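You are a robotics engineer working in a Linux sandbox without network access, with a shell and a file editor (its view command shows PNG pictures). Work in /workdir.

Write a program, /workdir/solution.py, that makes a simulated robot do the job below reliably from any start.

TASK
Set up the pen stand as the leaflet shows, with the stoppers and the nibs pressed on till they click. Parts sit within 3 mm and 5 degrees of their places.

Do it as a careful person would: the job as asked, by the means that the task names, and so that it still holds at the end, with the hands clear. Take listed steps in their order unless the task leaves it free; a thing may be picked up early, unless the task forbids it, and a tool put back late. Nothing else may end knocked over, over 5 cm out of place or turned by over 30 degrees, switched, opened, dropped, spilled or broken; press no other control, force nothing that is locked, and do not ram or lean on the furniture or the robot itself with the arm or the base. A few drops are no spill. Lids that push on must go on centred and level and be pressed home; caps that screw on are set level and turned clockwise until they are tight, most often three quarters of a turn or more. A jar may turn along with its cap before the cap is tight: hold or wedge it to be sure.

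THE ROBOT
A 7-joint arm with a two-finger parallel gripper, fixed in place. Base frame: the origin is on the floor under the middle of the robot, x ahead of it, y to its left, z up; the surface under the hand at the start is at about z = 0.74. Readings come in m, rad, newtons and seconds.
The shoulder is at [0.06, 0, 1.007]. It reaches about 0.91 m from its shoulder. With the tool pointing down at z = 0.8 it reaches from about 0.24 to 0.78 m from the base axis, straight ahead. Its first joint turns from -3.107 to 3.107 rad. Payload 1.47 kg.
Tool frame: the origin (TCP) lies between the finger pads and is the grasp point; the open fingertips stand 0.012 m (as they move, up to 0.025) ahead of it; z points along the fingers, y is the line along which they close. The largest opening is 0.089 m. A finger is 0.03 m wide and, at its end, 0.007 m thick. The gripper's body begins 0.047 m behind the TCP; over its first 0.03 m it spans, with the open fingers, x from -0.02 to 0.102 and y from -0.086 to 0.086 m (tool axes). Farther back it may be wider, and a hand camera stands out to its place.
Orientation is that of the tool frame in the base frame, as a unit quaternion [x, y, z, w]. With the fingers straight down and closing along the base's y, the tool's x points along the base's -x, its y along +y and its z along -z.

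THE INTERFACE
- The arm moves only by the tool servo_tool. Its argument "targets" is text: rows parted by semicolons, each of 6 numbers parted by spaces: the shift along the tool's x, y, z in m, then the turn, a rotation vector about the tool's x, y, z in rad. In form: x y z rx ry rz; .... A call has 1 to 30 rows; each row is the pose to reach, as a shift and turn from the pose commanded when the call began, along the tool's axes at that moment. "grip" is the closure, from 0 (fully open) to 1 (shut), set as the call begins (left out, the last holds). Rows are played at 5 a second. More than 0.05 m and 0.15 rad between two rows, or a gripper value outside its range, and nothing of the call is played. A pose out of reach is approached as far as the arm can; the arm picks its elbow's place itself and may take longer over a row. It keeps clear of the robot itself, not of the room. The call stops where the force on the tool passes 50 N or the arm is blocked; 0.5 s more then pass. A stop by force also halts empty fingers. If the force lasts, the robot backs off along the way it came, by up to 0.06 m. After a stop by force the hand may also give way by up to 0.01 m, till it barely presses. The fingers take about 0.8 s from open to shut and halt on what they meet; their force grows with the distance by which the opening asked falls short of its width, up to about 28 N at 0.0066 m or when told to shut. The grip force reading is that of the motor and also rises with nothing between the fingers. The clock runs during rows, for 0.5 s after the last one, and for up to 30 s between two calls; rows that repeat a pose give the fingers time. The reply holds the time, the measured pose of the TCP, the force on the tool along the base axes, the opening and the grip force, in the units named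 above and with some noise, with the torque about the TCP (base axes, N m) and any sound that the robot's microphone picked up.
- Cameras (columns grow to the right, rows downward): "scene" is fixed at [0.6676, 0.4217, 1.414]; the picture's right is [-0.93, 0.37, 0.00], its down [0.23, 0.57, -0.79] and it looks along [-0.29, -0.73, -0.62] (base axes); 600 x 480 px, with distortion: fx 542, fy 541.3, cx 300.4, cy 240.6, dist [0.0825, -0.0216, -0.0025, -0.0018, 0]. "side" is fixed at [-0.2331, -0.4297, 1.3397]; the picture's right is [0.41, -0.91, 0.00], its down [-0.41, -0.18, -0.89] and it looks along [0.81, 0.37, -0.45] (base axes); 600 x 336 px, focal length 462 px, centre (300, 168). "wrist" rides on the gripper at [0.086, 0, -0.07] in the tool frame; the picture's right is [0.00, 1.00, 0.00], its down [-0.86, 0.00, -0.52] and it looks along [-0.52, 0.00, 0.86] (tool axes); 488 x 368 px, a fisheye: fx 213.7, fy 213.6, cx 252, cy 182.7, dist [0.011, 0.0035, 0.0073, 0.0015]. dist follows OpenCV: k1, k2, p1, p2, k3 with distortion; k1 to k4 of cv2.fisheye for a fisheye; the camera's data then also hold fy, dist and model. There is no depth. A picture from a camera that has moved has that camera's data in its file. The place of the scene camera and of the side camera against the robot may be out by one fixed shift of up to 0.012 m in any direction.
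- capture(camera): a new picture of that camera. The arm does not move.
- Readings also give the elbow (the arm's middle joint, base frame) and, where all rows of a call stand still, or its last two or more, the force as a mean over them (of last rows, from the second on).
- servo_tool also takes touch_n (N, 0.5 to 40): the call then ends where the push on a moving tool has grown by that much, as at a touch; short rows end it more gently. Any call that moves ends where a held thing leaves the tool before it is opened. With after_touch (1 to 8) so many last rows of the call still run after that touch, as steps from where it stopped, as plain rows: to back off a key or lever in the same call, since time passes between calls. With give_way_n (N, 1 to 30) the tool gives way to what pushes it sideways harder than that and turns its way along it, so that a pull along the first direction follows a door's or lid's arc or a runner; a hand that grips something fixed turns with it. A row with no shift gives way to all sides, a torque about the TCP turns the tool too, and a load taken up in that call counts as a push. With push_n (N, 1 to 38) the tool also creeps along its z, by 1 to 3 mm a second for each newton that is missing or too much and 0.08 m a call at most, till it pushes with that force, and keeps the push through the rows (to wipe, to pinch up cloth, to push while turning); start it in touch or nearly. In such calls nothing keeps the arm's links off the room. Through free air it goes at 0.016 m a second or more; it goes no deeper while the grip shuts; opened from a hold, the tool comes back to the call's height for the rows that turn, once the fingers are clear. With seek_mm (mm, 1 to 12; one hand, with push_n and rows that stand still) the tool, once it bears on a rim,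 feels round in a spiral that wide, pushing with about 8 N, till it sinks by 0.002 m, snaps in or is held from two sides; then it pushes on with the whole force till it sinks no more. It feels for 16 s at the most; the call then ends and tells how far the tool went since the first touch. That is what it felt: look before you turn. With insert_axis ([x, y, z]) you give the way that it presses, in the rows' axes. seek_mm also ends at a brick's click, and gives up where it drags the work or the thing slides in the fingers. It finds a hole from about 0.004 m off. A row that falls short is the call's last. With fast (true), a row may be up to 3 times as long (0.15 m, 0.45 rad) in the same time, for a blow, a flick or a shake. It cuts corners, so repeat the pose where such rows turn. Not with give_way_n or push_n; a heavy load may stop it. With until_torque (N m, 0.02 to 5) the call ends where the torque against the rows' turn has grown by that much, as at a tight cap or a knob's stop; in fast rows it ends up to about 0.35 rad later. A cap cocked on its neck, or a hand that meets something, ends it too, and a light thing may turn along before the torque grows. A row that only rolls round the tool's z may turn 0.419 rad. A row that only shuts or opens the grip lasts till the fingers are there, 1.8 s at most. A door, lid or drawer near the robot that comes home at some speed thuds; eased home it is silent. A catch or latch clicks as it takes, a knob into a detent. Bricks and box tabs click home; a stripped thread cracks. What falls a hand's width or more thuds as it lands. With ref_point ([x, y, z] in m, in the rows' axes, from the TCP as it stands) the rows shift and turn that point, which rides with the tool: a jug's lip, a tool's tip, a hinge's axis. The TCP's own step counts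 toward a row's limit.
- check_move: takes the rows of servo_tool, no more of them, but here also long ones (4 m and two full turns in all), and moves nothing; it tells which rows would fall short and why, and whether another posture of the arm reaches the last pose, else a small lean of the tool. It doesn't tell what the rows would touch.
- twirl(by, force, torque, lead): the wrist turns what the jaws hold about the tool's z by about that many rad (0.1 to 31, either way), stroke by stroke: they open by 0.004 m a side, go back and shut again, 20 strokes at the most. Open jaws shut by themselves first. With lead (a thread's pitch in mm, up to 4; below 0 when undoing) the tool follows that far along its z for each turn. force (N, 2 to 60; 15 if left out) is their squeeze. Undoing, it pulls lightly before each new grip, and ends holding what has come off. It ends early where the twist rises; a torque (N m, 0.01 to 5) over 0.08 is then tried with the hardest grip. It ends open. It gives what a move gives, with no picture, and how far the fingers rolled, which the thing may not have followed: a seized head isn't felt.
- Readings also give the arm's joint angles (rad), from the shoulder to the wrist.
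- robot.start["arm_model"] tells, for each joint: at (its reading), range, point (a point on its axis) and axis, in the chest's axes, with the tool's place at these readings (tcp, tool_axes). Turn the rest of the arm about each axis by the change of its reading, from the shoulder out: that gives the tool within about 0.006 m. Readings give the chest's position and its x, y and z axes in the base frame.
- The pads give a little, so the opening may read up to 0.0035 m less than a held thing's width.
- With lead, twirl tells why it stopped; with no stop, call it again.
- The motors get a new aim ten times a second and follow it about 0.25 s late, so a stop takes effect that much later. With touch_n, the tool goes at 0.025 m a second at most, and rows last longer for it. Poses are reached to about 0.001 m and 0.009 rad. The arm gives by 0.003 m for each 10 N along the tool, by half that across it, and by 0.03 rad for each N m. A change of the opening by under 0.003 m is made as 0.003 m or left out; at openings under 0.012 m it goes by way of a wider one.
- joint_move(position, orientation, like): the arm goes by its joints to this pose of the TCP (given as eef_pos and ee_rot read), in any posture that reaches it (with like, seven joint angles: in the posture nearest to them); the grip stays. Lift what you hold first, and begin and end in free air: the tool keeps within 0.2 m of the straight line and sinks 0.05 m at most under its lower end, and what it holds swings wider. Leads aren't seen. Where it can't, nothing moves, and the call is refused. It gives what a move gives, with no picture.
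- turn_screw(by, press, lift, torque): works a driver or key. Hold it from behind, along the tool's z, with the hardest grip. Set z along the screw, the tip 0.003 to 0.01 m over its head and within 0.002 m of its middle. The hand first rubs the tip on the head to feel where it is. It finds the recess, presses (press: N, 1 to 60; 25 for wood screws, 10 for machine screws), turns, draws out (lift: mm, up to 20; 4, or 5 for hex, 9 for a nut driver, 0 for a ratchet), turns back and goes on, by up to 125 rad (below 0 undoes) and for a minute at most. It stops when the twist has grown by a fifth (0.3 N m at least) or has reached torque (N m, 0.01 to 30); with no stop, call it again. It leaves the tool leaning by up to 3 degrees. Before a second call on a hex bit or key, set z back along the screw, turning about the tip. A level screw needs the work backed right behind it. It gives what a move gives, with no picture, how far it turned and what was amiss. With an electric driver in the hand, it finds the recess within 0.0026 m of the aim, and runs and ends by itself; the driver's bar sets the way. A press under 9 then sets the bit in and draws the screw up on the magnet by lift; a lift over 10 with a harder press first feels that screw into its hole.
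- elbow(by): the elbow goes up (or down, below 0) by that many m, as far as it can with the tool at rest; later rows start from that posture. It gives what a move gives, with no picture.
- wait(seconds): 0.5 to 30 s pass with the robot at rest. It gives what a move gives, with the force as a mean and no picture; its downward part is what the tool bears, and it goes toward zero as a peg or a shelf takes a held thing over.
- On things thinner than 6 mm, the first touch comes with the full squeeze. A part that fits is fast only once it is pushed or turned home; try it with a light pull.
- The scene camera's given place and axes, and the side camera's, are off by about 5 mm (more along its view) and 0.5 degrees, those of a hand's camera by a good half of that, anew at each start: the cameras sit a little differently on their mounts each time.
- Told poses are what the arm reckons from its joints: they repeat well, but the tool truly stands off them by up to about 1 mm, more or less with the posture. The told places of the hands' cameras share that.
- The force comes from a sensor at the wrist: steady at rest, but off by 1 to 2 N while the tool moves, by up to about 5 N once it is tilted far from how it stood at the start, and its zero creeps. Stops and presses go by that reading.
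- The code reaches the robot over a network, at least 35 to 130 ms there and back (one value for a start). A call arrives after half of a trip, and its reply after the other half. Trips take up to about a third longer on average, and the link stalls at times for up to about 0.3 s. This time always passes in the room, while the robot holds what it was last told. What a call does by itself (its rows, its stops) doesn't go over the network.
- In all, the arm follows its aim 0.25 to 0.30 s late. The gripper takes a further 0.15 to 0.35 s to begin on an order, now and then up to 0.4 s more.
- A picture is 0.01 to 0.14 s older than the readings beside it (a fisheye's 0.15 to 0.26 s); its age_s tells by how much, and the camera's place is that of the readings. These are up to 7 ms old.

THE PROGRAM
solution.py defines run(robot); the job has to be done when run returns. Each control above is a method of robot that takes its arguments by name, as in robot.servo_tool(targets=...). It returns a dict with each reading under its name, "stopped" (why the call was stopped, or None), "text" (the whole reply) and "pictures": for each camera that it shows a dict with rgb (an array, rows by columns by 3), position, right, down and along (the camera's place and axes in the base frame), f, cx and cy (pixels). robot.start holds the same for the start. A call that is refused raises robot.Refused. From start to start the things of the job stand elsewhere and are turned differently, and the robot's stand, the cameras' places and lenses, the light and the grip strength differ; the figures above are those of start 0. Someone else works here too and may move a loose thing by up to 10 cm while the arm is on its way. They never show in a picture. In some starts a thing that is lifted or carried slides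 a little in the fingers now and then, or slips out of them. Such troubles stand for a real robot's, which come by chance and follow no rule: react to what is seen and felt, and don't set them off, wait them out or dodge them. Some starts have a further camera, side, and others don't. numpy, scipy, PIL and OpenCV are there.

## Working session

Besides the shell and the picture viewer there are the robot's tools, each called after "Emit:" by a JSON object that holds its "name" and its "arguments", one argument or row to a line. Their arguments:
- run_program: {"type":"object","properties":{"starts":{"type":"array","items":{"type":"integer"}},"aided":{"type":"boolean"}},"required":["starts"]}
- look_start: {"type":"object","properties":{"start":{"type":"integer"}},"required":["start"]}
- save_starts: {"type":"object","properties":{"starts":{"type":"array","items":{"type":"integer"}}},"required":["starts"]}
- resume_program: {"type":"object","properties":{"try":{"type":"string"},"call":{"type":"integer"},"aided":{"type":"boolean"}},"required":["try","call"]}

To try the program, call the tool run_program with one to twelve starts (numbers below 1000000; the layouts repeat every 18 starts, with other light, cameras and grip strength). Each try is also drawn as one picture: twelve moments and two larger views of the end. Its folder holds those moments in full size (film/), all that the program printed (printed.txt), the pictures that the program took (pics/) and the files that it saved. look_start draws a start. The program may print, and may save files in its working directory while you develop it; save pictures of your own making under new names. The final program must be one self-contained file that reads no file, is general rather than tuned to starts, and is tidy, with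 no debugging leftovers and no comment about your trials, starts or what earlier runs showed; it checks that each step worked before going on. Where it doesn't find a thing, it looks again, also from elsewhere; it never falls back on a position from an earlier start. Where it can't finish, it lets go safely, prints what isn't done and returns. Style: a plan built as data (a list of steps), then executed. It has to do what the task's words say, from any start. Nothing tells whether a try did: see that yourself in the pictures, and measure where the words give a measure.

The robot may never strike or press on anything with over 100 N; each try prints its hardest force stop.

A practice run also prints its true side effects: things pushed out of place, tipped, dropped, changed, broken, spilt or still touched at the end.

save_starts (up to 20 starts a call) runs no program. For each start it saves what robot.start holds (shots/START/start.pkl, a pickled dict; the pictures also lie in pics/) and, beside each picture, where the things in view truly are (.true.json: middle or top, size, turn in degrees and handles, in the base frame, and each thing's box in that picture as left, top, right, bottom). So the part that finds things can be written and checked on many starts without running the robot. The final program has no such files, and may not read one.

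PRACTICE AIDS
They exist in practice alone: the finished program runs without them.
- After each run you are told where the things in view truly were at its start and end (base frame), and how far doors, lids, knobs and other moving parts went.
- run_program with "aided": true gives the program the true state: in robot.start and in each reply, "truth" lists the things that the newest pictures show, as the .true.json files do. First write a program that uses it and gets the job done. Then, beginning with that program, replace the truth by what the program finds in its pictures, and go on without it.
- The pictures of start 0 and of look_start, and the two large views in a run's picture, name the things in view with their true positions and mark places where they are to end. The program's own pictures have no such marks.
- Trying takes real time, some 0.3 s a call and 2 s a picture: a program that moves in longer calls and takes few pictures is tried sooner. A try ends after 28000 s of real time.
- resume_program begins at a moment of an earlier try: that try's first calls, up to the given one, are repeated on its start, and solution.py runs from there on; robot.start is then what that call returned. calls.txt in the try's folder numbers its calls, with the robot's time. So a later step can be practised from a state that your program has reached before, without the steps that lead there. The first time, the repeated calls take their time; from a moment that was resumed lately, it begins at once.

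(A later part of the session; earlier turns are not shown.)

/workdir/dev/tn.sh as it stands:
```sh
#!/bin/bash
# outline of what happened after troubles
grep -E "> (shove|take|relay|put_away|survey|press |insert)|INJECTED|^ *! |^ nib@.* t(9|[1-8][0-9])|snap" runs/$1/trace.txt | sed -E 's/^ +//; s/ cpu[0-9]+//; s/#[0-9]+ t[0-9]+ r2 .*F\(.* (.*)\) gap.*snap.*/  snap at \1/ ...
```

```bash
cd /workdir; cat src/50_job.py
```

```text
# ------------------------------------------------------------------- the job

# How each part goes in: the depth from first touch to home and the miss that it forgives (mm),
# the push that counts as a touch, and the most that it is pressed with till it clicks (N).
Fitting = namedtuple('Fitting', 'depth catch touch press')
FITS = {'inkwell': Fitting(14, 1.6, 5, 0), 'stopper': Fitting(7, 1, 5, 30), 'black holder': Fitting(34, 2.2, 4, 0),
        'red holder': Fitting(34, 2.2, 4, 0), 'nib': Fitting(8.4, 1.1, 2, 25)}
AWKWARD, FAR_OVER = 14, 125 * DEG
LOOKOUTS = [(0.45, 0.1, 1.07), (0.45, -0.15, 1.07), (0.42, 0.33, 1.07), (0.58, 0.1, 1.07)]
ROUNDS = [[(0, -0.06, -2.4), (0, 0.06, -0.8), (0, -0.06, 0.8), (0, 0.06, 2.4)],
          [(-0.1, -0.17, 0), (0.08, -0.15, 1.6), (0.08, 0.15, -1.6), (-0.1, 0.17, 2.7)],
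          [(-0.1, 0.22, 1.4), (0, -0.28, 1.4), (0, -0.1, 0), (0.1, 0.1, 0)]]
MOST_TOUCHES, MOST_STRAYS = 26, 3


def likeliest_offset(misses, catch):
    """How far off its reckoned place a hole most likely is, given the misses: offsets, each with what it rules out."""
    offsets = grid(*[np.linspace(-4.5, 4.5, 37) * catch] * 2, [0])
    odds = (1 + dot(offsets, offsets) / (1.7 * catch) ** 2) ** -2
    for miss, reach in misses:
        odds *= 1 - 0.9 * np.exp(-(norm((offsets - miss)[:, :2]) / reach) ** 4)
    return offsets[gaussian_filter(odds.reshape(37, 37), 2).argmax()]


class Worker:
    """Carries out the steps of a plan."""

    def __init__(self, robot, plan):
        self.arm, self.plan = Arm(robot), plan
        self.scene, self.fresh = None, False
        self.part, self.hold, self.lay, self.doubted = None, None, False, False
        self.pressed, self.refuted = set(), []

    # Moving

    def obstacles(self):
        return self.scene.things if self.scene else []

    def load(self):
        return self.hold.pose(self.part.solids[0].skin(5 * MM)) if self.part else None

    def grips(self, hold):
        return abs(self.arm.gap - hold.width) < max(4 * MM, hold.width / 4)

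    def check_grip(self):
        if self.part and (self.arm.lost_load or not self.grips(self.hold)):
            kind, self.part, self.fresh = self.part.kind, None, False
            raise Trouble(f'the {kind} is no longer between the fingers')

    def hold_is_known(self):
        return not self.doubted and abs(self.arm.gap - self.hold.width) < 2.5 * MM

    def has_room(self, pose, room):
        return slack_of([pose])[0] > 0 and clearance([pose], [self.arm.gap], self.obstacles(), self.load())[0] > room

    def follow(self, poses, **options):
        """Move; a touch that was asked for ends the move and gives True, any other stop is trouble."""
        arrived = self.arm.follow(poses, **options)
        self.check_grip()
        if not arrived and not ('touch_n' in options and self.arm.touched):
            raise Trouble(f'the arm stopped: {self.arm.stopped}')
        return not arrived

    def move(self, pose, step=0.012, **options):
        return self.follow(slide(self.arm.tool, pose, step), **options)

    def settle(self, pose):
        """Move, and again if the hand has come to rest beside the pose."""
        for _ in range(3):
            self.move(pose)
            if norm((self.arm.tool.p - pose.p)[:2]) < 0.45 * MM:
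                break

    def travel(self, pose):
        if self.arm.twisted:
            self.arm.untwist()
        self.follow(route(self.arm.tool, pose, self.arm.gap, self.obstacles(), self.load()))
        self.arm.raise_elbow()

    def rise(self, by=LIFT):
        """Straight up, as far as the arm reaches."""
        poses = slide(self.arm.tool, self.arm.tool.shifted(by * Z), 0.01)
        self.follow([pose for pose, slack in zip(poses, slack_of(poses)) if slack > -6 * MM] or poses[:1])

    # Looking

    def look_from(self, place, roll):
        """A list of one picture from about this place, or of none if the hand can't go there."""
        for rise, inward in grid((0, 0.03, 0.07, 0.12), (0, 0.05, 0.1)):
            p = np.array(place) + rise * Z - inward * unit([*place[:2], 0])
            pose = Pose(p, tool_axes(p, -Z, np.array(roll)))
            if self.has_room(pose, 18 * MM):
                self.travel(pose)
                return [self.arm.look()]
        return []

    def look_for_board(self, views):
        """Look from high up, from one place after another till the board shows; adds the pictures to the views."""
        for place in LOOKOUTS:
            views += self.look_from(place, -2.7)
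            self.arm.camera.balance(views)
            board = find_board(views)
            if board:
                self.arm.open_to(FULL_GAP)
                return board
        raise Trouble('the board is not in sight')

    def survey(self, attempt):
        """Look at the table from several sides, and from more while anything is missing; no two attempts look alike."""
        views = []
        board = self.scene.get('board') if self.part else self.look_for_board(views)
        middle = board.pose.p + turn(2.4 * attempt * Z) @ (min(0.012 * attempt, 0.04) * X)
        for stations in ROUNDS:
            for x, y, roll in stations:
                views += self.look_from((middle[0] + x, middle[1] + y, 0.965), roll)
            try:
                self.scene = Scene(self.plan, views, self.part and self.part.kind, self.refuted)
                self.fresh = True
                if self.scene.complete:
                    break
            except Trouble:
                if stations is ROUNDS[-1]:
                    raise

    def miss(self, thing):
        self.refuted.append(Thing(thing.kind, thing.pose))
        raise Trouble(f'the {thing.kind} is not where it was')

    def check_surroundings(self, view):
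        """Anything loose that is plainly not where it was calls for a new survey."""
        for thing in self.scene.loose('inkwell', 'stopper', 'red holder') + [self.scene.get('base')]:
            suits, contrast, _, pixels = colour_check(thing, [view], self.scene.things + [self.part] * bool(self.part))
            if pixels > 250 and suits < 0.5 and contrast < 0.1 and self.scene.trust(thing) == 1:
                self.miss(thing)

    def inspect_hold(self):
        """See how the part sits between the fingers now, unless it is too small for that; returns the picture."""
        view, tool = self.arm.look(), self.arm.tool
        self.part.pose = tool @ self.hold.pose
        pads = tool.shifted(tool.axis * (tip_of(self.arm.gap) - 7 * MM))
        swings = self.lay and self.part.kind != 'stopper'
        if self.part.kind != 'nib' and follow_slide(self.part, view, self.scene.things, pads, swings):
            self.hold = self.hold._replace(pose=tool.inverse() @ self.part.pose)
        self.part.pose = tool @ self.hold.pose
        return view

    def inspect_base(self, views):
        """Fit the base, if enough of it shows; returns the share of its edges that do."""
        base = self.scene.placed['base']
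        before, sigma = base.pose, ([3 * MM, 3 * MM, 1e-5, 1e-4, 1e-4, 0.01], np.eye(3))
        share = refit(base, views, self.scene.things + [self.part], sigma, (), SHORT_REACHES)
        if share < 0.45:
            base.pose = before
        return share

    def inspect_carrier(self, step, views):
        """Fit the thing that the held part goes on, from its place on the base unless the hand looks past that."""
        carrier, others = self.scene.placed[step.on], self.scene.things + [self.part]
        if step.on == 'base':
            sure = self.inspect_base(views)
        else:
            if self.arm.tool.tilt < FAR_OVER:
                refit(carrier, views, others, seat_leeway(carrier), (), (8, 5, 3))
            else:
                self.inspect_base(views)
                carrier.pose = self.scene.seat(next(s for s in self.plan if s.name == step.on))
            sure = confirm(carrier, views, others, seated=True)
        if sure < SURE:
            raise Trouble(f'the {step.on} is not where it was')

    # Handling

    def take(self, part, transfer, lift=True):
        """Grip a part. Gives False, with nothing done, if the close look shows that it needs another grip."""
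        hold = transfer.hold
        self.arm.open_to(opening_at(transfer.pick, hold.width, self.scene.without(part))[1])
        self.travel(transfer.pick.shifted(LIFT * Z))
        view = self.arm.look()
        before, middle, seated = part.pose, part.middle, part in self.scene.placed.values()
        if confirm(part, [view], self.scene.things, seated) < SURE:
            part.pose = before
            self.miss(part)
        self.check_surroundings(view)
        if angle(before.axis, part.pose.axis) > 25 * DEG:
            return False
        swing = between(before.axis, part.pose.axis) * (not part.standing)
        picks = [Pose(part.middle, turn(share * swing)) @ transfer.pick.shifted(-middle) for share in (1, 0.6, 0.3, 0)]
        pick = picks[np.argmax(np.minimum(slack_of(picks), 0))]
        self.settle(pick.shifted(25 * MM * Z))
        if self.move(pick, step=0.005, touch_n=4) and self.arm.tool.p[2] > pick.p[2] + 2.5 * MM:
            raise Trouble(f'the fingers met something over the {part.kind}')
        self.arm.open_to(0)
        if not self.grips(hold):
            self.miss(part)
        pose = self.arm.tool.inverse() @ part.pose
        middle = pose(hold.pose.local((tip_of(hold.width) - 7 * MM) * Z)[2] * Z)
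        squared = hold.pose.axis if abs(hold.pose.axis[1]) > 0.5 else pose.axis * (1, 0, 1)
        level = Pose(middle * (1, 0, 1), turn(between(pose.axis, squared))) @ Pose(-middle)
        self.part, self.hold = part, hold._replace(pose=level @ pose, width=self.arm.gap)
        self.lay, self.doubted = not part.standing, False
        self.arm.sounds.clear()
        if lift:
            self.scene.things.remove(part)
            self.rise()
            self.inspect_hold()
        return True

    def aim(self, goal, near):
        """The tool pose, about as `near`, that puts the held part at the goal; the part's spin is left free."""
        axis = (near @ self.hold.pose).axis
        R = turn(between(axis, goal.axis)) @ near.R
        return Pose(goal.p - R @ self.hold.pose.p, R)

    def release(self):
        """Open, withdraw, and return the part that was held."""
        part, self.part = self.part, None
        part.pose = self.arm.tool @ self.hold.pose
        self.arm.open_to(opening_at(self.arm.tool, self.hold.width, self.scene.without(part))[1])
        self.rise()
        return part

    def set_down(self, goal, near):
        """Put the held part down at a free place, and see that it stays there."""
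        self.travel(self.aim(goal, near).shifted(LIFT * Z))
        self.check_surroundings(self.inspect_hold())
        place = self.aim(goal, near)
        self.move(place.shifted(22 * MM * Z))
        self.lower(place, 3)
        part = self.release()
        part.pose = Pose([*part.pose.p[:2], goal.p[2]], turn(between(part.pose.axis, goal.axis)) @ part.pose.R)
        sure = confirm(part, [self.arm.look()], self.scene.things)
        self.scene.things.append(part)
        if sure < SURE:
            raise Trouble(f'the {part.kind} did not stay as it was put down')

    def relay(self, part, transfer):
        """Move a part to a free place."""
        if self.take(part, transfer):
            self.set_down(transfer.goal, transfer.place)

    def shove(self, part, start, end):
        """Push a part along with the shut fingertips."""
        self.arm.open_to(0)
        self.travel(start.shifted(LIFT * Z))
        self.refuted.append(part)
        self.settle(start.shifted(15 * MM * Z))
        if self.move(start, step=0.004, touch_n=3):
            if self.arm.tool.p[2] > start.p[2] + 2.5 * MM:
                raise Trouble(f'the fingers met something beside the {part.kind}')
            end = end.shifted((self.arm.tool.p[2] - start.p[2] + 1.5 * MM) * Z)
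            self.move(self.arm.tool.shifted(1.5 * MM * Z))
        self.move(end, step=0.004, touch_n=4)
        self.rise()
        self.fresh = False

    def put_away(self):
        """Put the held part down on a free place, as nearly upright as the hold allows."""
        for tilt in resting_tilts(self.part.kind, 180):
            for _, goal in free_places(self.scene, self.part, tilt):
                leg = Leg(goal, self.hold, self.scene.things)
                _, k = cheapest([leg])
                if k is not None:
                    return self.set_down(goal, leg.tool(k))
        raise Trouble(f'there is no place to put the {self.part.kind} down')

    def put_below(self):
        """Put the held part down on whatever is under it."""
        self.move(self.arm.tool.shifted((TABLE_Z - self.arm.tool.p[2]) * Z), step=0.005, touch_n=3)
        self.release()

    def lower(self, home, touch):
        """Go down towards a pose till something is touched; returns how far above it that is."""
        self.move(home.shifted(-6 * MM * Z), step=0.003, touch_n=touch)
        return self.arm.tool.p[2] - home.p[2]

    def line_up(self, step, near):
        """Bring the held part close over its place, looking on the way; returns the tool's pose for its home.

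        A hand that leans far over judges distance poorly, so it also looks from both sides.
        """
        fitting, views = FITS[step.kind], [self.inspect_hold()]
        above = (fitting.depth + 12) * MM * Z
        for aside in (-0.03, 0.03, 0) if near.tilt < FAR_OVER else ():
            pose = self.aim(self.scene.seat(step), near).shifted(above + aside * near.R[:, 1])
            if self.has_room(pose, 5 * MM):
                self.move(pose, step=0.005, touch_n=fitting.touch)
                views.append(self.arm.look())
        self.inspect_carrier(step, views)
        self.check_surroundings(views[0])
        self.move(self.aim(self.scene.seat(step), near).shifted(above), step=0.005, touch_n=fitting.touch)
        self.inspect_carrier(step, views + [self.inspect_hold()])
        return self.aim(self.scene.seat(step), near)

    def insert(self, step, home):
        """Lower the held part into its place, feeling round for it where it lands on the rim.

        The part may hang lower in the fingers than is known, so the highest touch is taken as the rim.
        A nib sinks as deep beside its peg as on it, so it is on only once it has clicked.
        """
        fitting, touches, strays = FITS[step.kind], [], []
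        rim, hover, offset = fitting.depth * MM, self.arm.tool.p[2] - home.p[2], 0 * Z
        while len(touches) < MOST_TOUCHES and len(strays) < MOST_STRAYS and self.hold_is_known():
            self.settle(home.shifted(offset + hover * Z))
            self.lower(home.shifted(offset), fitting.touch)
            touch = self.arm.tool(self.hold.pose.p) - home(self.hold.pose.p)
            if touch[2] > rim - 3 * MM:
                touches.append(touch)
                rim = max(rim, touch[2])
            elif step.kind != 'nib' or self.press(step) and self.arm.heard_click:
                return
            else:
                strays.append(touch)
            hover, catch = rim + min(fitting.depth + 2, 10) * MM, fitting.catch * MM
            self.move(Pose([*self.arm.tool.p[:2], home.p[2] + hover], home.R))
            hits = [touch * (1, 1, 0) for touch in touches if touch[2] < rim - 3 * MM]
            misses = [(touch, catch) for touch in touches] + [(stray, 2.5 * catch) for stray in strays]
            offset = hits[len(touches) % len(hits)] if hits else likeliest_offset(misses, catch)
        self.doubted = True
        raise Trouble(f'the {step.kind} does not go into its place')

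    def press(self, step):
        """Press the held part straight down, a little harder each time, till it clicks, and ease off.

        Says whether it clicked or bore the whole push.
        """
        start, idle = self.arm.tool, self.arm.force[2]

        def nudge(down):
            self.arm.follow([Pose([*start.p[:2], self.arm.tool.p[2] - down], start.R)])
            self.check_grip()
            return self.arm.force[2] - idle

        push = nudge(3 * MM)
        for _ in range(22):
            if self.arm.heard_click or push > FITS[step.kind].press or start.p[2] - self.arm.tool.p[2] > 7 * MM:
                break
            push = nudge(2 * MM)
        home = self.arm.heard_click or push > FITS[step.kind].press
        for _ in range(6):
            if push > 3:
                push = nudge(-min(0.4 * push, 5) * MM)
        return home

    # Steps

    def done(self, step):
        return step.name in self.scene.placed and (step.name in self.pressed or not FITS[step.kind].press)

    def fetch(self, step):
        """Take a loose part for the step if it can go into its place; else bring it nearer to upright or into the open.

        Whatever lies in the way at that place comes first, then what lies close to it. The grip
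        on a part that lies is less sure, so it has to leave the fingers room to sink further.
        """
        seat, awkward = self.scene.seat(step), {}

        def precedence(part):
            far = norm(part.middle - seat.p)
            return far + round(part.pose.tilt) * (far > 0.05)

        parts = self.scene.blockers(step)[:1] or sorted(self.scene.loose(step.kind), key=precedence)
        for part in parts:
            things = self.scene.without(part)
            upright = part.pose.tilt < 35 * DEG
            grips = (GRIPS if upright else STEADY_GRIPS).get(part.kind)
            if grips and part.kind == step.kind:
                goal = seat if upright else seat.shifted(-3 * MM * Z)
                transfer = plan_transfer(part, grips, [(0, goal)], things, keep_facing=upright and part.kind == 'nib')
                if transfer:
                    return self.take(part, transfer)
            for tilt in resting_tilts(part.kind, part.pose.tilt / DEG + 15):
                transfer = plan_transfer(part, GRIPS[part.kind], free_places(self.scene, part, tilt), things)
                if transfer and transfer.cost < AWKWARD:
                    return self.relay(part, transfer)
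                awkward[part] = awkward.get(part) or transfer
        for part in parts:
            shove = plan_shove(self.scene, part) if part.kind == 'nib' or not awkward.get(part) else None
            if shove:
                return self.shove(part, *shove)
            if awkward.get(part):
                return self.relay(part, awkward[part])
        raise Trouble(f'no {step.kind} can be reached' if parts else f'no {step.kind} is in sight')

    def seat_held(self, step, near):
        """Put the held part into its place, press it home if the hold suits that, and let go."""
        fitting, home = FITS[step.kind], self.line_up(step, near)
        self.pressed.discard(step.name)
        self.insert(step, home)
        for _ in range(2):
            if not fitting.press and self.arm.tool.p[2] - home.p[2] > 3 * MM:
                self.lower(Pose([*self.arm.tool.p[:2], home.p[2]], home.R), fitting.touch + 2)
        if fitting.press and not self.arm.heard_click and self.arm.tool.tilt > 140 * DEG:
            self.press(step)
        if self.arm.heard_click:
            self.pressed.add(step.name)
        elif fitting.press and norm(((self.arm.tool @ self.hold.pose).p - self.scene.seat(step).p)[:2]) > 4.5 * MM:
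            raise Trouble(f'the {step.kind} has come down beside its place')
        self.check_seated(step, self.release())

    def check_seated(self, step, part):
        """The step counts as placed only when a new picture shows the part in its place."""
        seat = self.scene.seat(step)
        part.pose = Pose(seat.p, turn(between(part.pose.axis, seat.axis)) @ part.pose.R)
        self.scene.placed.pop(step.name, None)
        self.scene.things = self.scene.without(part)
        sure = confirm(part, [self.arm.look()], self.scene.things, seated=True)
        if sure < SURE or not self.scene.is_home(part, step):
            raise Trouble(f'the {step.name} is not seen in its place')
        self.scene.place(part, step)

    def deliver(self, step):
        """Carry the held part to the step's place and seat it, or put it away if that cannot be done."""
        leg = Leg(self.scene.seat(step), self.hold, self.scene.things)
        _, k = cheapest([leg], 5 * (step.kind == 'nib') * (np.arange(len(SPINS)) > 0))
        wanted = self.part.kind == step.kind and step.name not in self.scene.placed and not self.scene.blockers(step)
        if k is None or not wanted or not self.hold_is_known():
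            return self.put_away()
        self.travel(leg.tool(k).shifted(max(LIFT, (FITS[step.kind].depth + 22) * MM) * Z))
        if self.hold_is_known():
            self.seat_held(step, leg.tool(k))

    def press_placed(self, step):
        """Grip the part that sits in the step's place, and press it home."""
        part = self.scene.placed[step.name]
        transfer = plan_press(part, self.scene.without(part))
        if not (transfer and self.take(part, transfer, lift=False)):
            raise Trouble(f'the {step.name} cannot be reached')
        if self.press(step):
            self.pressed.add(step.name)
        self.check_seated(step, self.release())

    def advance(self, step):
        """Do the next thing that the step needs."""
        if self.part:
            self.deliver(step)
        elif step.name in self.scene.placed:
            self.press_placed(step)
        else:
            self.fetch(step)

    @contextmanager
    def reporting(self, doing):
        """Print any trouble, and go on."""
        try:
            yield
        except (Trouble, self.arm.robot.Refused) as trouble:
            print(f'While {doing}: {trouble}')

    def recover(self):
        """After trouble: open an empty hand a little and lift the hand clear."""
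        self.fresh = False
        with self.reporting('backing off'):
            if not self.part and self.arm.gap < 20 * MM:
                self.arm.open_to(20 * MM)
            self.rise()

    def work(self):
        """Go through the plan in its order, and look it over at the end; returns the steps that are not done."""
        tries, troubles, looked_over = Counter(), Counter(), False
        while troubles[None] < MOST_TROUBLES:
            step = None
            try:
                if not self.fresh:
                    self.survey(troubles.total())
                    looked_over = True
                step = next((s for s in self.plan if s.on in self.scene.placed and not self.done(s)
                             and tries[s] < MOST_TRIES and troubles[s] < MOST_TROUBLES), None)
                if step:
                    tries[step] += 1
                    looked_over = False
                    self.advance(step)
                elif self.part:
                    self.put_away()
                elif looked_over:
                    break
                else:
                    self.fresh = False
            except (Trouble, self.arm.robot.Refused) as trouble:
                print(f'Looking again: {trouble}')
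                troubles[step] += 1
                self.recover()
        return [step for step in self.plan if not (self.scene and self.done(step))]

    def finish(self):
        """Leave nothing in the hand and the hand clear of the work."""
        for let_go in (self.put_away, self.put_below):
            if self.part:
                with self.reporting('letting go'):
                    let_go()
        with self.reporting('withdrawing'):
            self.rise()
            self.look_from(LOOKOUTS[0], -2.7)


def resting_tilts(kind, most):
    """The tilts, up to `most`, at which a part can be put down."""
    return [tilt for tilt in REST_TILTS[kind] if tilt < min(most, 150)]


# A step puts a part of a kind on the base or on an earlier step's part, at a place (mm) in that one's frame.
Step = namedtuple('Step', 'name kind on at')
MOST_TRIES, MOST_TROUBLES = 24, 9
PLAN = [
    Step('left inkwell', 'inkwell', 'base', (*WELLS[0], WELL_FLOOR)),
    Step('right inkwell', 'inkwell', 'base', (*WELLS[1], WELL_FLOOR)),
    Step('left stopper', 'stopper', 'left inkwell', (0, 0, 26)),
    Step('right stopper', 'stopper', 'right inkwell', (0, 0, 26)),
    Step('black holder', 'black holder', 'base', (*SOCKETS[0], SLATE_TOP)),
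    Step('red holder', 'red holder', 'base', (*SOCKETS[1], SLATE_TOP)),
    Step('left nib', 'nib', 'black holder', (0, 0, 120.6)),
    Step('right nib', 'nib', 'red holder', (0, 0, 120.6)),
]


def run(robot):
    worker = Worker(robot, PLAN)
    undone = worker.work()
    worker.finish()
    print('Not done: ' + ', '.join(step.name for step in undone) if undone else 'The pen stand is set up.')
```

```bash
cd /workdir; for s in 293 298 302 303; do echo "== $s"; dev/tn.sh 043_start$s 150 | head -60; done
```

```text
== 293
> survey 0
> take inkwell@(497.5 315.2 766.6) t0.0 h90 [err(0.5 0.2 0.6) t0 y55] T(cost 1.0 pick (497.5 315.2 791.0)t180 goal (605.3 299.6 760.0)t0 w41.6) True
> insert left inkwell (605.6 299.5 800.6)t180
> take inkwell@(490.8 190.3 766.4) t0.0 h90 [err(-0.2 0.3 0.4) t0 y170] T(cost 1.0 pick (490.8 190.3 790.8)t180 goal (633.1 245.5 760.0)t0 w41.6) True
> insert right inkwell (632.5 246.7 800.6)t180
> take stopper@(557.0 139.9 764.0) t0.0 h90 [err(-0.0 0.9 -0.0) t0 y-101] T(cost 0.0 pick (557.0 139.9 788.3)t180 goal (605.5 298.9 786.0)t0 w14.8) Tr
> insert left stopper (605.4 298.6 824.2)t180
> press left stopper
  snap at 21.7
> take stopper@(506.4 39.2 763.9) t0.0 h90 [err(0.4 0.2 -0.1) t0 y5] T(cost 0.0 pick (506.4 39.2 788.2)t180 goal (632.9 246.3 786.1)t0 w14.8) True
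> insert right stopper (633.5 246.7 823.2)t180
> press right stopper
  snap at 20.5
> take black holder@(657.6 51.7 820.5) t0.0 h-83 [err(-0.4 0.7 0.5) t0 y97] T(cost 0.2 pick (657.6 51.7 883.3)t180 goal (630.2 350.5 774.1)t0 w12.2) T
> insert black holder (629.5 351.0 900.0)t180
> take red holder@(707.2 57.3 820.5) t0.1 h-83 [err(0.2 0.3 0.5) t0 y97] T(cost 0.3 pick (707.1 57.3 883.4)t180 goal (689.6 237.4 774.0)t0 w12.2) True
> insert red holder (689.0 237.5 901.5)t180
> take nib@(607.9 45.9 799.0) t0.0 h-83 [err(-0.1 0.9 0.0) t0 y-83] T(cost 2.9 pick (607.9 45.9 809.3)t180 goal (630.7 351.1 894.6)t0 w8.0) True
INJECTED DROP nib (608.0 45.4 920.1)
!  the nib is no longer between the fingers
> survey 1
nib@(587.6 37.4 783.8) t90.0 h-155 [err(-0.4 1.4 -0.2) t90 y-66]
> take nib@(557.8 40.5 799.0) t0.0 h-83 [err(-0.2 0.5 0.0) t0 y-83] T(cost 3.0 pick (555.7 40.3 812.2)t174 goal (630.3 351.7 894.9)t0 w8.0) True
> insert left nib (628.9 350.3 927.2)t174
> press left nib
  snap at 14.3
> take nib@(587.6 37.4 783.8) t90.0 h-155 [err(-0.4 1.4 -0.2) t90 y-66] T(cost 25.7 pick (584.9 36.1 805.8)t180 goal (688.8 237.5 891.9)t0 w8.0) True
INJECTED DROP nib (669.4 189.1 960.9)
!  the nib is no longer between the fingers
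> survey 2
nib@(752.3 207.4 743.8) t90.0 h-89 [err(-0.7 1.4 -0.2) t90 y-179]
> shove nib@(752.3 207.4 743.8) t90.0 h-89 [err(-0.7 1.4 -0.2) t90 y-179] (758.1 169.4 769.2)t166 (760.3 219.4 769.2)t166
> survey 2
nib@(745.3 213.8 743.8) t90.0 h84 [err(-1.7 3.8 -0.2) t90 y175]
> shove nib@(745.3 213.8 743.8) t90.0 h84 [err(-1.7 3.8 -0.2) t90 y175] (759.6 174.3 766.3)t153 (763.1 254.2 766.3)t153
> survey 2
nib@(740.9 220.8 743.8) t90.0 h-88 [err(-2.1 1.8 -0.2) t90 y-173]
> shove nib@(740.9 220.8 743.8) t90.0 h-88 [err(-2.1 1.8 -0.2) t90 y-173] (743.1 244.9 770.4)t140 (750.0 185.3 770.4)t140
> survey 2
nib@(742.9 203.4 743.8) t90.0 h-89 [err(-2.1 1.4 -0.2) t90 y-175]
> shove nib@(742.9 203.4 743.8) t90.0 h-89 [err(-2.1 1.4 -0.2) t90 y-175] (744.4 232.9 770.4)t153 (749.0 193.2 770.4)t153
> survey 2
nib@(746.6 169.4 743.8) t90.0 h-88 [err(-2.4 1.4 -0.2) t90 y-175]
!  no nib can be reached
> survey 3
nib@(746.3 169.3 743.8) t90.0 h-93 [err(-2.7 1.3 -0.2) t90 y-175]
!  no nib can be reached
> survey 4
nib@(746.7 169.2 743.8) t90.0 h-87 [err(-2.3 1.2 -0.2) t90 y-175]
!  no nib can be reached
> survey 5
nib@(746.7 168.8 743.8) t90.0 h-89 [err(-2.3 0.8 -0.2) t90 y-175]
!  no nib can be reached
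> survey 6
nib@(746.5 168.8 743.8) t90.0 h-90 [err(-2.5 0.8 -0.2) t90 y-175]
!  no nib can be reached
> survey 7
nib@(746.9 168.7 743.8) t90.0 h-88 [err(-2.1 0.7 -0.2) t90 y-175]
!  no nib can be reached
> survey 8
== 298
> survey 0
> take inkwell@(485.7 368.2 766.3) t0.0 h90 [err(0.7 -0.8 0.3) t0 y-132] T(cost 1.0 pick (485.7 368.2 790.7)t180 goal (532.4 234.2 759.9)t0 w41.6) Tru
> insert left inkwell (532.7 234.5 800.4)t179
> relay inkwell@(676.2 357.9 760.6) t77.1 h-1 [err(0.2 -1.1 0.6) t77 y-130] T(cost 3.0 pick (681.6 357.8 779.0)t173 goal (419.1 355.9 766.1)t76 w41.6)
> take inkwell@(676.2 357.9 760.6) t77.1 h-1 [err(0.2 -1.1 0.6) t77 y-130] T(cost 3.0 pick (681.6 357.8 779.0)t173 goal (419.1 355.9 766.1)t76 w41.6) 
> relay inkwell@(440.4 354.3 771.9) t90.2 h-5 [err(-0.6 -0.7 0.9) t90 y-97] T(cost 8.5 pick (459.3 352.3 784.2)t138 goal (435.0 354.0 749.9)t0 w41.6)
> take inkwell@(440.4 354.3 771.9) t90.2 h-5 [err(-0.6 -0.7 0.9) t90 y-97] T(cost 8.5 pick (459.3 352.3 784.2)t138 goal (435.0 354.0 749.9)t0 w41.6) T
> take inkwell@(433.4 353.6 766.4) t0.0 h84 [err(-0.6 -1.4 0.4) t0 y-170] T(cost 1.0 pick (433.4 353.6 790.8)t180 goal (532.2 174.1 759.8)t0 w41.6) Tr
> insert right inkwell (531.9 174.5 799.9)t180
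> take stopper@(425.7 239.2 764.0) t0.0 h90 [err(0.7 -0.8 -0.0) t0 y-75] T(cost 0.0 pick (425.7 239.2 788.2)t180 goal (532.8 233.9 785.9)t0 w14.8) Tru
> insert left stopper (532.0 233.7 824.2)t180
> press left stopper
  snap at 22.6
> take stopper@(642.2 251.7 764.1) t0.0 h90 [err(0.2 -0.3 0.1) t0 y172] T(cost 0.0 pick (642.2 251.7 788.3)t180 goal (532.9 174.1 785.9)t0 w14.8) True
> insert right stopper (531.6 174.0 824.2)t180
> press right stopper
  snap at 19.1
> take black holder@(543.5 59.2 820.5) t0.0 h-90 [err(0.5 -0.8 0.5) t0 y90] T(cost 0.0 pick (543.6 59.2 883.4)t180 goal (578.0 268.5 774.0)t0 w12.2) T
> insert black holder (578.3 267.7 900.6)t180
> take red holder@(593.7 59.3 820.5) t0.0 h-90 [err(0.7 -0.7 0.5) t0 y90] T(cost 0.0 pick (593.7 59.3 883.4)t180 goal (578.2 139.7 773.8)t0 w12.2) Tru
> insert red holder (578.6 140.4 900.9)t180
> take nib@(493.3 59.0 799.0) t0.0 h-90 [err(0.3 -1.0 -0.0) t0 y-90] T(cost 2.5 pick (493.3 59.0 809.3)t180 goal (578.3 267.7 894.6)t0 w8.0) True
> insert left nib (578.7 268.3 923.9)t180
> press left nib
  snap at 15.0
> take nib@(443.4 58.5 799.0) t0.0 h-90 [err(0.4 -1.5 -0.0) t0 y-90] T(cost 2.5 pick (443.4 58.5 809.3)t180 goal (578.2 140.4 894.4)t0 w8.0) True
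INJECTED DROP nib (457.9 68.4 968.6)
!  the nib is no longer between the fingers
> survey 1
nib@(500.0 102.8 753.7) t90.0 h-13 [err(-0.0 -1.2 -0.3) t90 y79]
> relay nib@(500.0 102.8 753.7) t90.0 h-13 [err(-0.0 -1.2 -0.3) t90 y79] T(cost 11.4 pick (480.5 107.2 775.7)t180 goal (403.9 254.1 753.7)t90 w8.0)
> take nib@(500.0 102.8 753.7) t90.0 h-13 [err(-0.0 -1.2 -0.3) t90 y79] T(cost 11.4 pick (480.5 107.2 775.7)t180 goal (403.9 254.1 753.7)t90 w8.0) Tru
INJECTED DROP nib (442.2 181.9 871.1)
!  the nib is no longer between the fingers
> survey 2
!  no nib is in sight
> survey 3
!  no nib is in sight
> survey 4
!  no nib is in sight
> survey 5
!  no nib is in sight
> survey 6
> take nib@(578.7 139.5 913.6) t1.0 h-90 [err(0.7 -129.5 0.6) t0 y-89] T(cost 0.6 pick (578.8 140.0 939.9)t179 goal (578.7 139.2 894.6)t1 w7.6) False
!  the nib is not where it was
> survey 7
nib@(596.3 391.6 753.7) t90.0 h-177 [err(18.3 122.6 -159.3) t0 y-89]
> take nib@(596.3 391.6 753.7) t90.0 h-177 [err(18.3 122.6 -159.3) t0 y-89] T(cost 25.8 pick (593.3 391.4 775.7)t180 goal (578.3 140.5 891.6)t0 w8.0) 
!  the nib is not where it was
> survey 8
> take nib@(782.5 46.7 759.0) t0.0 h-81 [err(204.5 -222.3 -154.0) t0 y-89] T(cost 11.6 pick (776.8 31.4 776.8)t162 goal (578.6 140.0 894.6)t0 w8.0) Tr
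!  there is no clear way for the hand
> survey 9
nib@(589.6 62.9 798.7) t18.1 h89 [err(11.6 -206.1 -114.3) t0 y-89]
== 302
> survey 0
> relay inkwell@(723.3 257.8 760.6) t77.7 h-1 [err(-0.7 -0.2 0.6) t77 y-51] T(cost 2.5 pick (729.0 257.7 778.9)t174 goal (465.4 212.1 766.1)t76 w41.6)
> take inkwell@(723.3 257.8 760.6) t77.7 h-1 [err(-0.7 -0.2 0.6) t77 y-51] T(cost 2.5 pick (729.0 257.7 778.9)t174 goal (465.4 212.1 766.1)t76 w41.6) 
> relay inkwell@(389.2 157.7 760.6) t77.9 h178 [err(0.2 -0.3 0.6) t78 y-104] T(cost 10.4 pick (373.4 160.3 776.5)t149 goal (495.0 -96.3 740.0)t0 w41.6
> take inkwell@(389.2 157.7 760.6) t77.9 h178 [err(0.2 -0.3 0.6) t78 y-104] T(cost 10.4 pick (373.4 160.3 776.5)t149 goal (495.0 -96.3 740.0)t0 w41.6)
> take inkwell@(495.2 -96.5 756.5) t0.0 h118 [err(-0.8 -0.5 0.5) t0 y74] T(cost 1.0 pick (495.2 -96.5 780.9)t180 goal (581.8 188.6 759.7)t0 w41.6) Tru
> insert left inkwell (581.1 188.1 800.3)t180
> relay inkwell@(484.9 221.5 771.8) t90.4 h26 [err(-0.1 -0.5 0.8) t90 y-65] T(cost 8.7 pick (502.0 229.7 784.0)t138 goal (480.0 203.7 749.9)t0 w41.6)
> take inkwell@(484.9 221.5 771.8) t90.4 h26 [err(-0.1 -0.5 0.8) t90 y-65] T(cost 8.7 pick (502.0 229.7 784.0)t138 goal (480.0 203.7 749.9)t0 w41.6) T
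> take inkwell@(481.4 206.6 766.4) t0.0 h162 [err(-0.6 -1.4 0.4) t0 y58] T(cost 1.0 pick (481.4 206.6 790.8)t180 goal (581.4 127.9 759.6)t0 w41.6) Tru
> insert right inkwell (581.3 128.3 799.6)t180
> take stopper@(493.5 106.2 764.0) t0.0 h90 [err(0.5 0.2 -0.0) t0 y-149] T(cost 0.0 pick (493.5 106.2 788.2)t180 goal (581.5 187.7 785.8)t0 w14.8) Tru
!  the stopper is not where it was
> survey 1
> take stopper@(476.3 190.4 764.0) t0.0 h90 [err(0.3 0.4 -0.0) t0 y-150] T(cost 0.0 pick (476.3 190.4 788.2)t180 goal (581.9 188.3 785.9)t0 w14.8) Tru
> insert left stopper (581.6 187.8 824.4)t180
> press left stopper
  snap at 19.3
> take stopper@(495.8 313.6 764.1) t0.0 h90 [err(-0.2 0.6 0.1) t0 y72] T(cost 0.0 pick (495.8 313.7 788.4)t180 goal (581.4 128.6 785.9)t0 w14.8) True
> insert right stopper (581.1 128.3 822.7)t180
> press right stopper
  snap at 22.1
> take black holder@(591.8 13.5 820.4) t0.0 h-90 [err(-0.2 0.5 0.4) t0 y90] T(cost 0.0 pick (591.8 13.5 883.3)t180 goal (627.8 222.2 773.9)t0 w12.2) T
> insert black holder (627.1 221.8 900.9)t180
> take red holder@(641.6 13.5 820.5) t0.1 h-90 [err(-0.4 0.5 0.5) t0 y90] T(cost 0.0 pick (641.6 13.5 883.4)t180 goal (626.7 94.1 773.9)t0 w12.2) True
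> insert red holder (627.2 94.5 901.0)t180
> take nib@(541.5 13.9 799.0) t0.0 h-91 [err(-0.5 -0.1 0.0) t0 y-90] T(cost 2.5 pick (541.5 13.9 809.3)t180 goal (627.9 221.9 894.5)t0 w8.0) True
INJECTED DROP nib (581.2 109.8 969.6)
!  the nib is no longer between the fingers
> survey 2
nib@(612.3 183.7 777.7) t90.0 h66 [err(0.3 -0.3 -0.3) t90 y-25]
> take nib@(491.5 14.3 799.0) t0.0 h-90 [err(-0.5 0.3 0.0) t0 y-90] T(cost 2.5 pick (491.5 14.3 809.3)t180 goal (627.6 222.0 894.5)t0 w8.0) True
INJECTED DROP nib (579.3 149.2 967.8)
!  the nib is no longer between the fingers
> survey 3
nib@(611.6 183.1 777.5) t90.0 h66 [err(-0.4 -0.9 -0.5) t90 y-25]
> take nib@(591.7 165.7 792.8) t0.0 h-80 [err(-0.3 0.7 -0.2) t0 y-89] T(cost 9.1 pick (591.7 160.2 817.7)t162 goal (627.3 222.0 894.3)t0 w8.0) True
> insert left nib (626.9 216.3 938.0)t162
> press left nib
  snap at 14.1
!  no nib can be reached
> survey 4
nib@(611.3 184.7 777.6) t90.0 h63 [err(-0.7 0.7 -0.4) t90 y-25]
!  no nib can be reached
> survey 5
nib@(609.3 181.3 792.8) t0.0 h-40 [err(-2.7 -2.7 14.8) t90 y-25]
> take nib@(609.3 181.3 792.8) t0.0 h-40 [err(-2.7 -2.7 14.8) t90 y-25] T(cost 8.1 pick (615.3 182.3 809.1)t162 goal (626.8 94.7 894.3)t0 w8.0) True
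!  the nib is not where it was
> survey 6
nib@(610.9 186.9 777.9) t90.0 h55 [err(-2.1 -0.1 -0.1) t90 y-33]
!  no nib can be reached
> survey 7
nib@(612.4 187.2 777.7) t90.0 h57 [err(-0.6 0.2 -0.3) t90 y-33]
!  no nib can be reached
> survey 8
nib@(612.0 187.4 777.7) t90.0 h57 [err(-1.0 0.4 -0.3) t90 y-33]
!  no nib can be reached
> survey 9
nib@(611.1 187.9 777.7) t90.0 h54 [err(-1.9 0.9 -0.3) t90 y-33]
!  no nib can be reached
== 303
> survey 0
> take inkwell@(689.0 346.2 766.6) t0.0 h90 [err(-0.0 1.2 0.6) t0 y121] T(cost 1.9 pick (687.2 345.2 793.4)t174 goal (580.8 252.8 759.8)t0 w41.6) True
> insert left inkwell (578.9 251.3 802.6)t174
> relay inkwell@(386.7 202.5 761.8) t89.6 h177 [err(0.7 0.5 0.8) t90 y-93] T(cost 11.1 pick (368.0 204.5 774.3)t138 goal (495.0 -31.2 740.0)t0 w41.6)
> take inkwell@(386.7 202.5 761.8) t89.6 h177 [err(0.7 0.5 0.8) t90 y-93] T(cost 11.1 pick (368.0 204.5 774.3)t138 goal (495.0 -31.2 740.0)t0 w41.6) T
> take inkwell@(495.3 -31.3 756.5) t0.0 h132 [err(-0.7 -0.3 0.5) t0 y146] T(cost 1.0 pick (495.3 -31.3 780.9)t180 goal (577.6 192.0 759.8)t0 w41.6) Tr
> insert right inkwell (577.2 192.4 799.7)t180
> take stopper@(495.3 244.3 764.0) t0.0 h90 [err(0.3 0.3 0.0) t0 y-29] T(cost 0.0 pick (495.3 244.3 788.3)t180 goal (580.9 252.4 785.8)t0 w14.8) True
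> insert left stopper (580.6 252.1 824.6)t180
> press left stopper
  snap at 21.9
> take stopper@(456.3 340.6 763.9) t0.0 h90 [err(-0.7 0.6 -0.1) t0 y-177] T(cost 0.0 pick (456.3 340.6 788.2)t180 goal (577.6 192.6 785.8)t0 w14.8) Tr
> insert right stopper (577.4 192.7 823.8)t180
> press right stopper
  snap at 21.8
> take black holder@(582.5 77.4 820.5) t0.0 h-93 [err(0.5 0.4 0.5) t0 y87] T(cost 0.0 pick (582.5 77.4 883.3)t180 goal (628.3 284.0 773.9)t0 w12.2) Tr
> insert black holder (628.6 284.1 900.8)t180
> take red holder@(632.5 74.3 820.5) t0.0 h-93 [err(0.5 0.3 0.5) t0 y87] T(cost 0.0 pick (632.5 74.4 883.4)t180 goal (622.0 156.1 773.8)t0 w12.2) True
> insert red holder (621.1 156.5 902.1)t180
> take nib@(532.5 80.2 799.0) t0.0 h-93 [err(0.5 1.2 0.0) t0 y-93] T(cost 2.5 pick (532.5 80.2 809.3)t180 goal (628.7 283.8 894.5)t0 w8.0) True
INJECTED DROP nib (531.8 79.3 969.3)
!  the nib is no longer between the fingers
> survey 1
nib@(585.9 -35.5 743.8) t90.0 h-136 [err(0.9 0.5 -0.2) t90 y133]
> take nib@(482.6 83.0 799.0) t0.0 h-94 [err(0.6 1.0 0.0) t0 y-93] T(cost 2.5 pick (482.6 83.0 809.3)t180 goal (628.6 284.5 894.4)t0 w8.0) True
INJECTED DROP nib (481.9 82.5 968.9)
!  the nib is no longer between the fingers
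> survey 2
nib@(585.7 -35.7 743.8) t90.0 h-135 [err(0.7 0.3 -0.2) t90 y133]
nib@(474.2 86.8 783.8) t90.0 h-123 [err(0.2 1.8 -0.2) t90 y-36]
> take nib@(474.2 86.8 783.8) t90.0 h-123 [err(0.2 1.8 -0.2) t90 y-36] T(cost 25.7 pick (472.6 84.3 805.8)t180 goal (628.9 283.9 891.7)t0 w8.0) True
!  the nib is not where it was
> survey 3
nib@(586.0 -35.6 743.8) t90.0 h-135 [err(1.0 0.4 -0.2) t90 y133]
nib@(472.8 87.8 783.8) t90.0 h-126 [err(0.8 0.8 -0.2) t90 y-37]
> take nib@(472.8 87.8 783.8) t90.0 h-126 [err(0.8 0.8 -0.2) t90 y-37] T(cost 25.7 pick (471.1 85.3 805.8)t180 goal (628.6 284.4 891.4)t0 w8.0) True
!  the nib is not where it was
> survey 4
nib@(586.0 -35.0 743.8) t90.0 h-135 [err(1.0 1.0 -0.2) t90 y133]
nib@(472.4 87.7 783.8) t90.0 h-118 [err(2.4 -0.3 -0.2) t90 y-38]
> take nib@(472.4 87.7 783.8) t90.0 h-118 [err(2.4 -0.3 -0.2) t90 y-38] T(cost 25.7 pick (471.0 85.0 805.8)t180 goal (628.3 284.6 891.5)t0 w8.0) True
!  the nib is not where it was
> survey 5
nib@(585.2 -35.0 743.8) t90.0 h-137 [err(0.2 1.0 -0.2) t90 y133]
nib@(469.7 89.7 783.8) t90.0 h-119 [err(-0.3 1.7 -0.2) t90 y-30]
> take nib@(469.7 89.7 783.8) t90.0 h-119 [err(-0.3 1.7 -0.2) t90 y-30] T(cost 25.8 pick (468.2 87.1 805.8)t180 goal (628.8 284.4 891.7)t0 w8.0) True
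!  the nib is not where it was
> survey 6
nib@(622.7 156.1 913.5) t0.5 h-93 [err(154.7 67.1 129.5) t90 y-31]
nib@(585.9 -35.7 743.8) t90.0 h-134 [err(0.9 0.3 -0.2) t90 y133]
> take nib@(585.9 -35.7 743.8) t90.0 h-134 [err(0.9 0.3 -0.2) t90 y133] T(cost 25.7 pick (583.9 -37.9 765.8)t180 goal (628.5 284.1 891.4)t0 w8.0) True
> insert left nib (606.0 293.7 915.5)t90
> press left nib
  snap at 13.1
> take nib@(622.7 156.1 913.5) t0.5 h-93 [err(-6.3 -126.9 0.5) t0 y-158] T(cost 0.5 pick (622.8 156.3 939.8)t179 goal (622.6 155.9 894.5)t1 w7.6) Fals
!  the nib is not where it was
> survey 7
nib@(467.5 90.3 783.8) t90.0 h-119 [err(-0.5 1.3 -0.2) t90 y-31]
> take nib@(467.5 90.3 783.8) t90.0 h-119 [err(-0.5 1.3 -0.2) t90 y-31] T(cost 25.7 pick (466.1 87.7 805.8)t180 goal (621.8 156.0 891.6)t0 w8.0) True
!  the nib is not where it was
```

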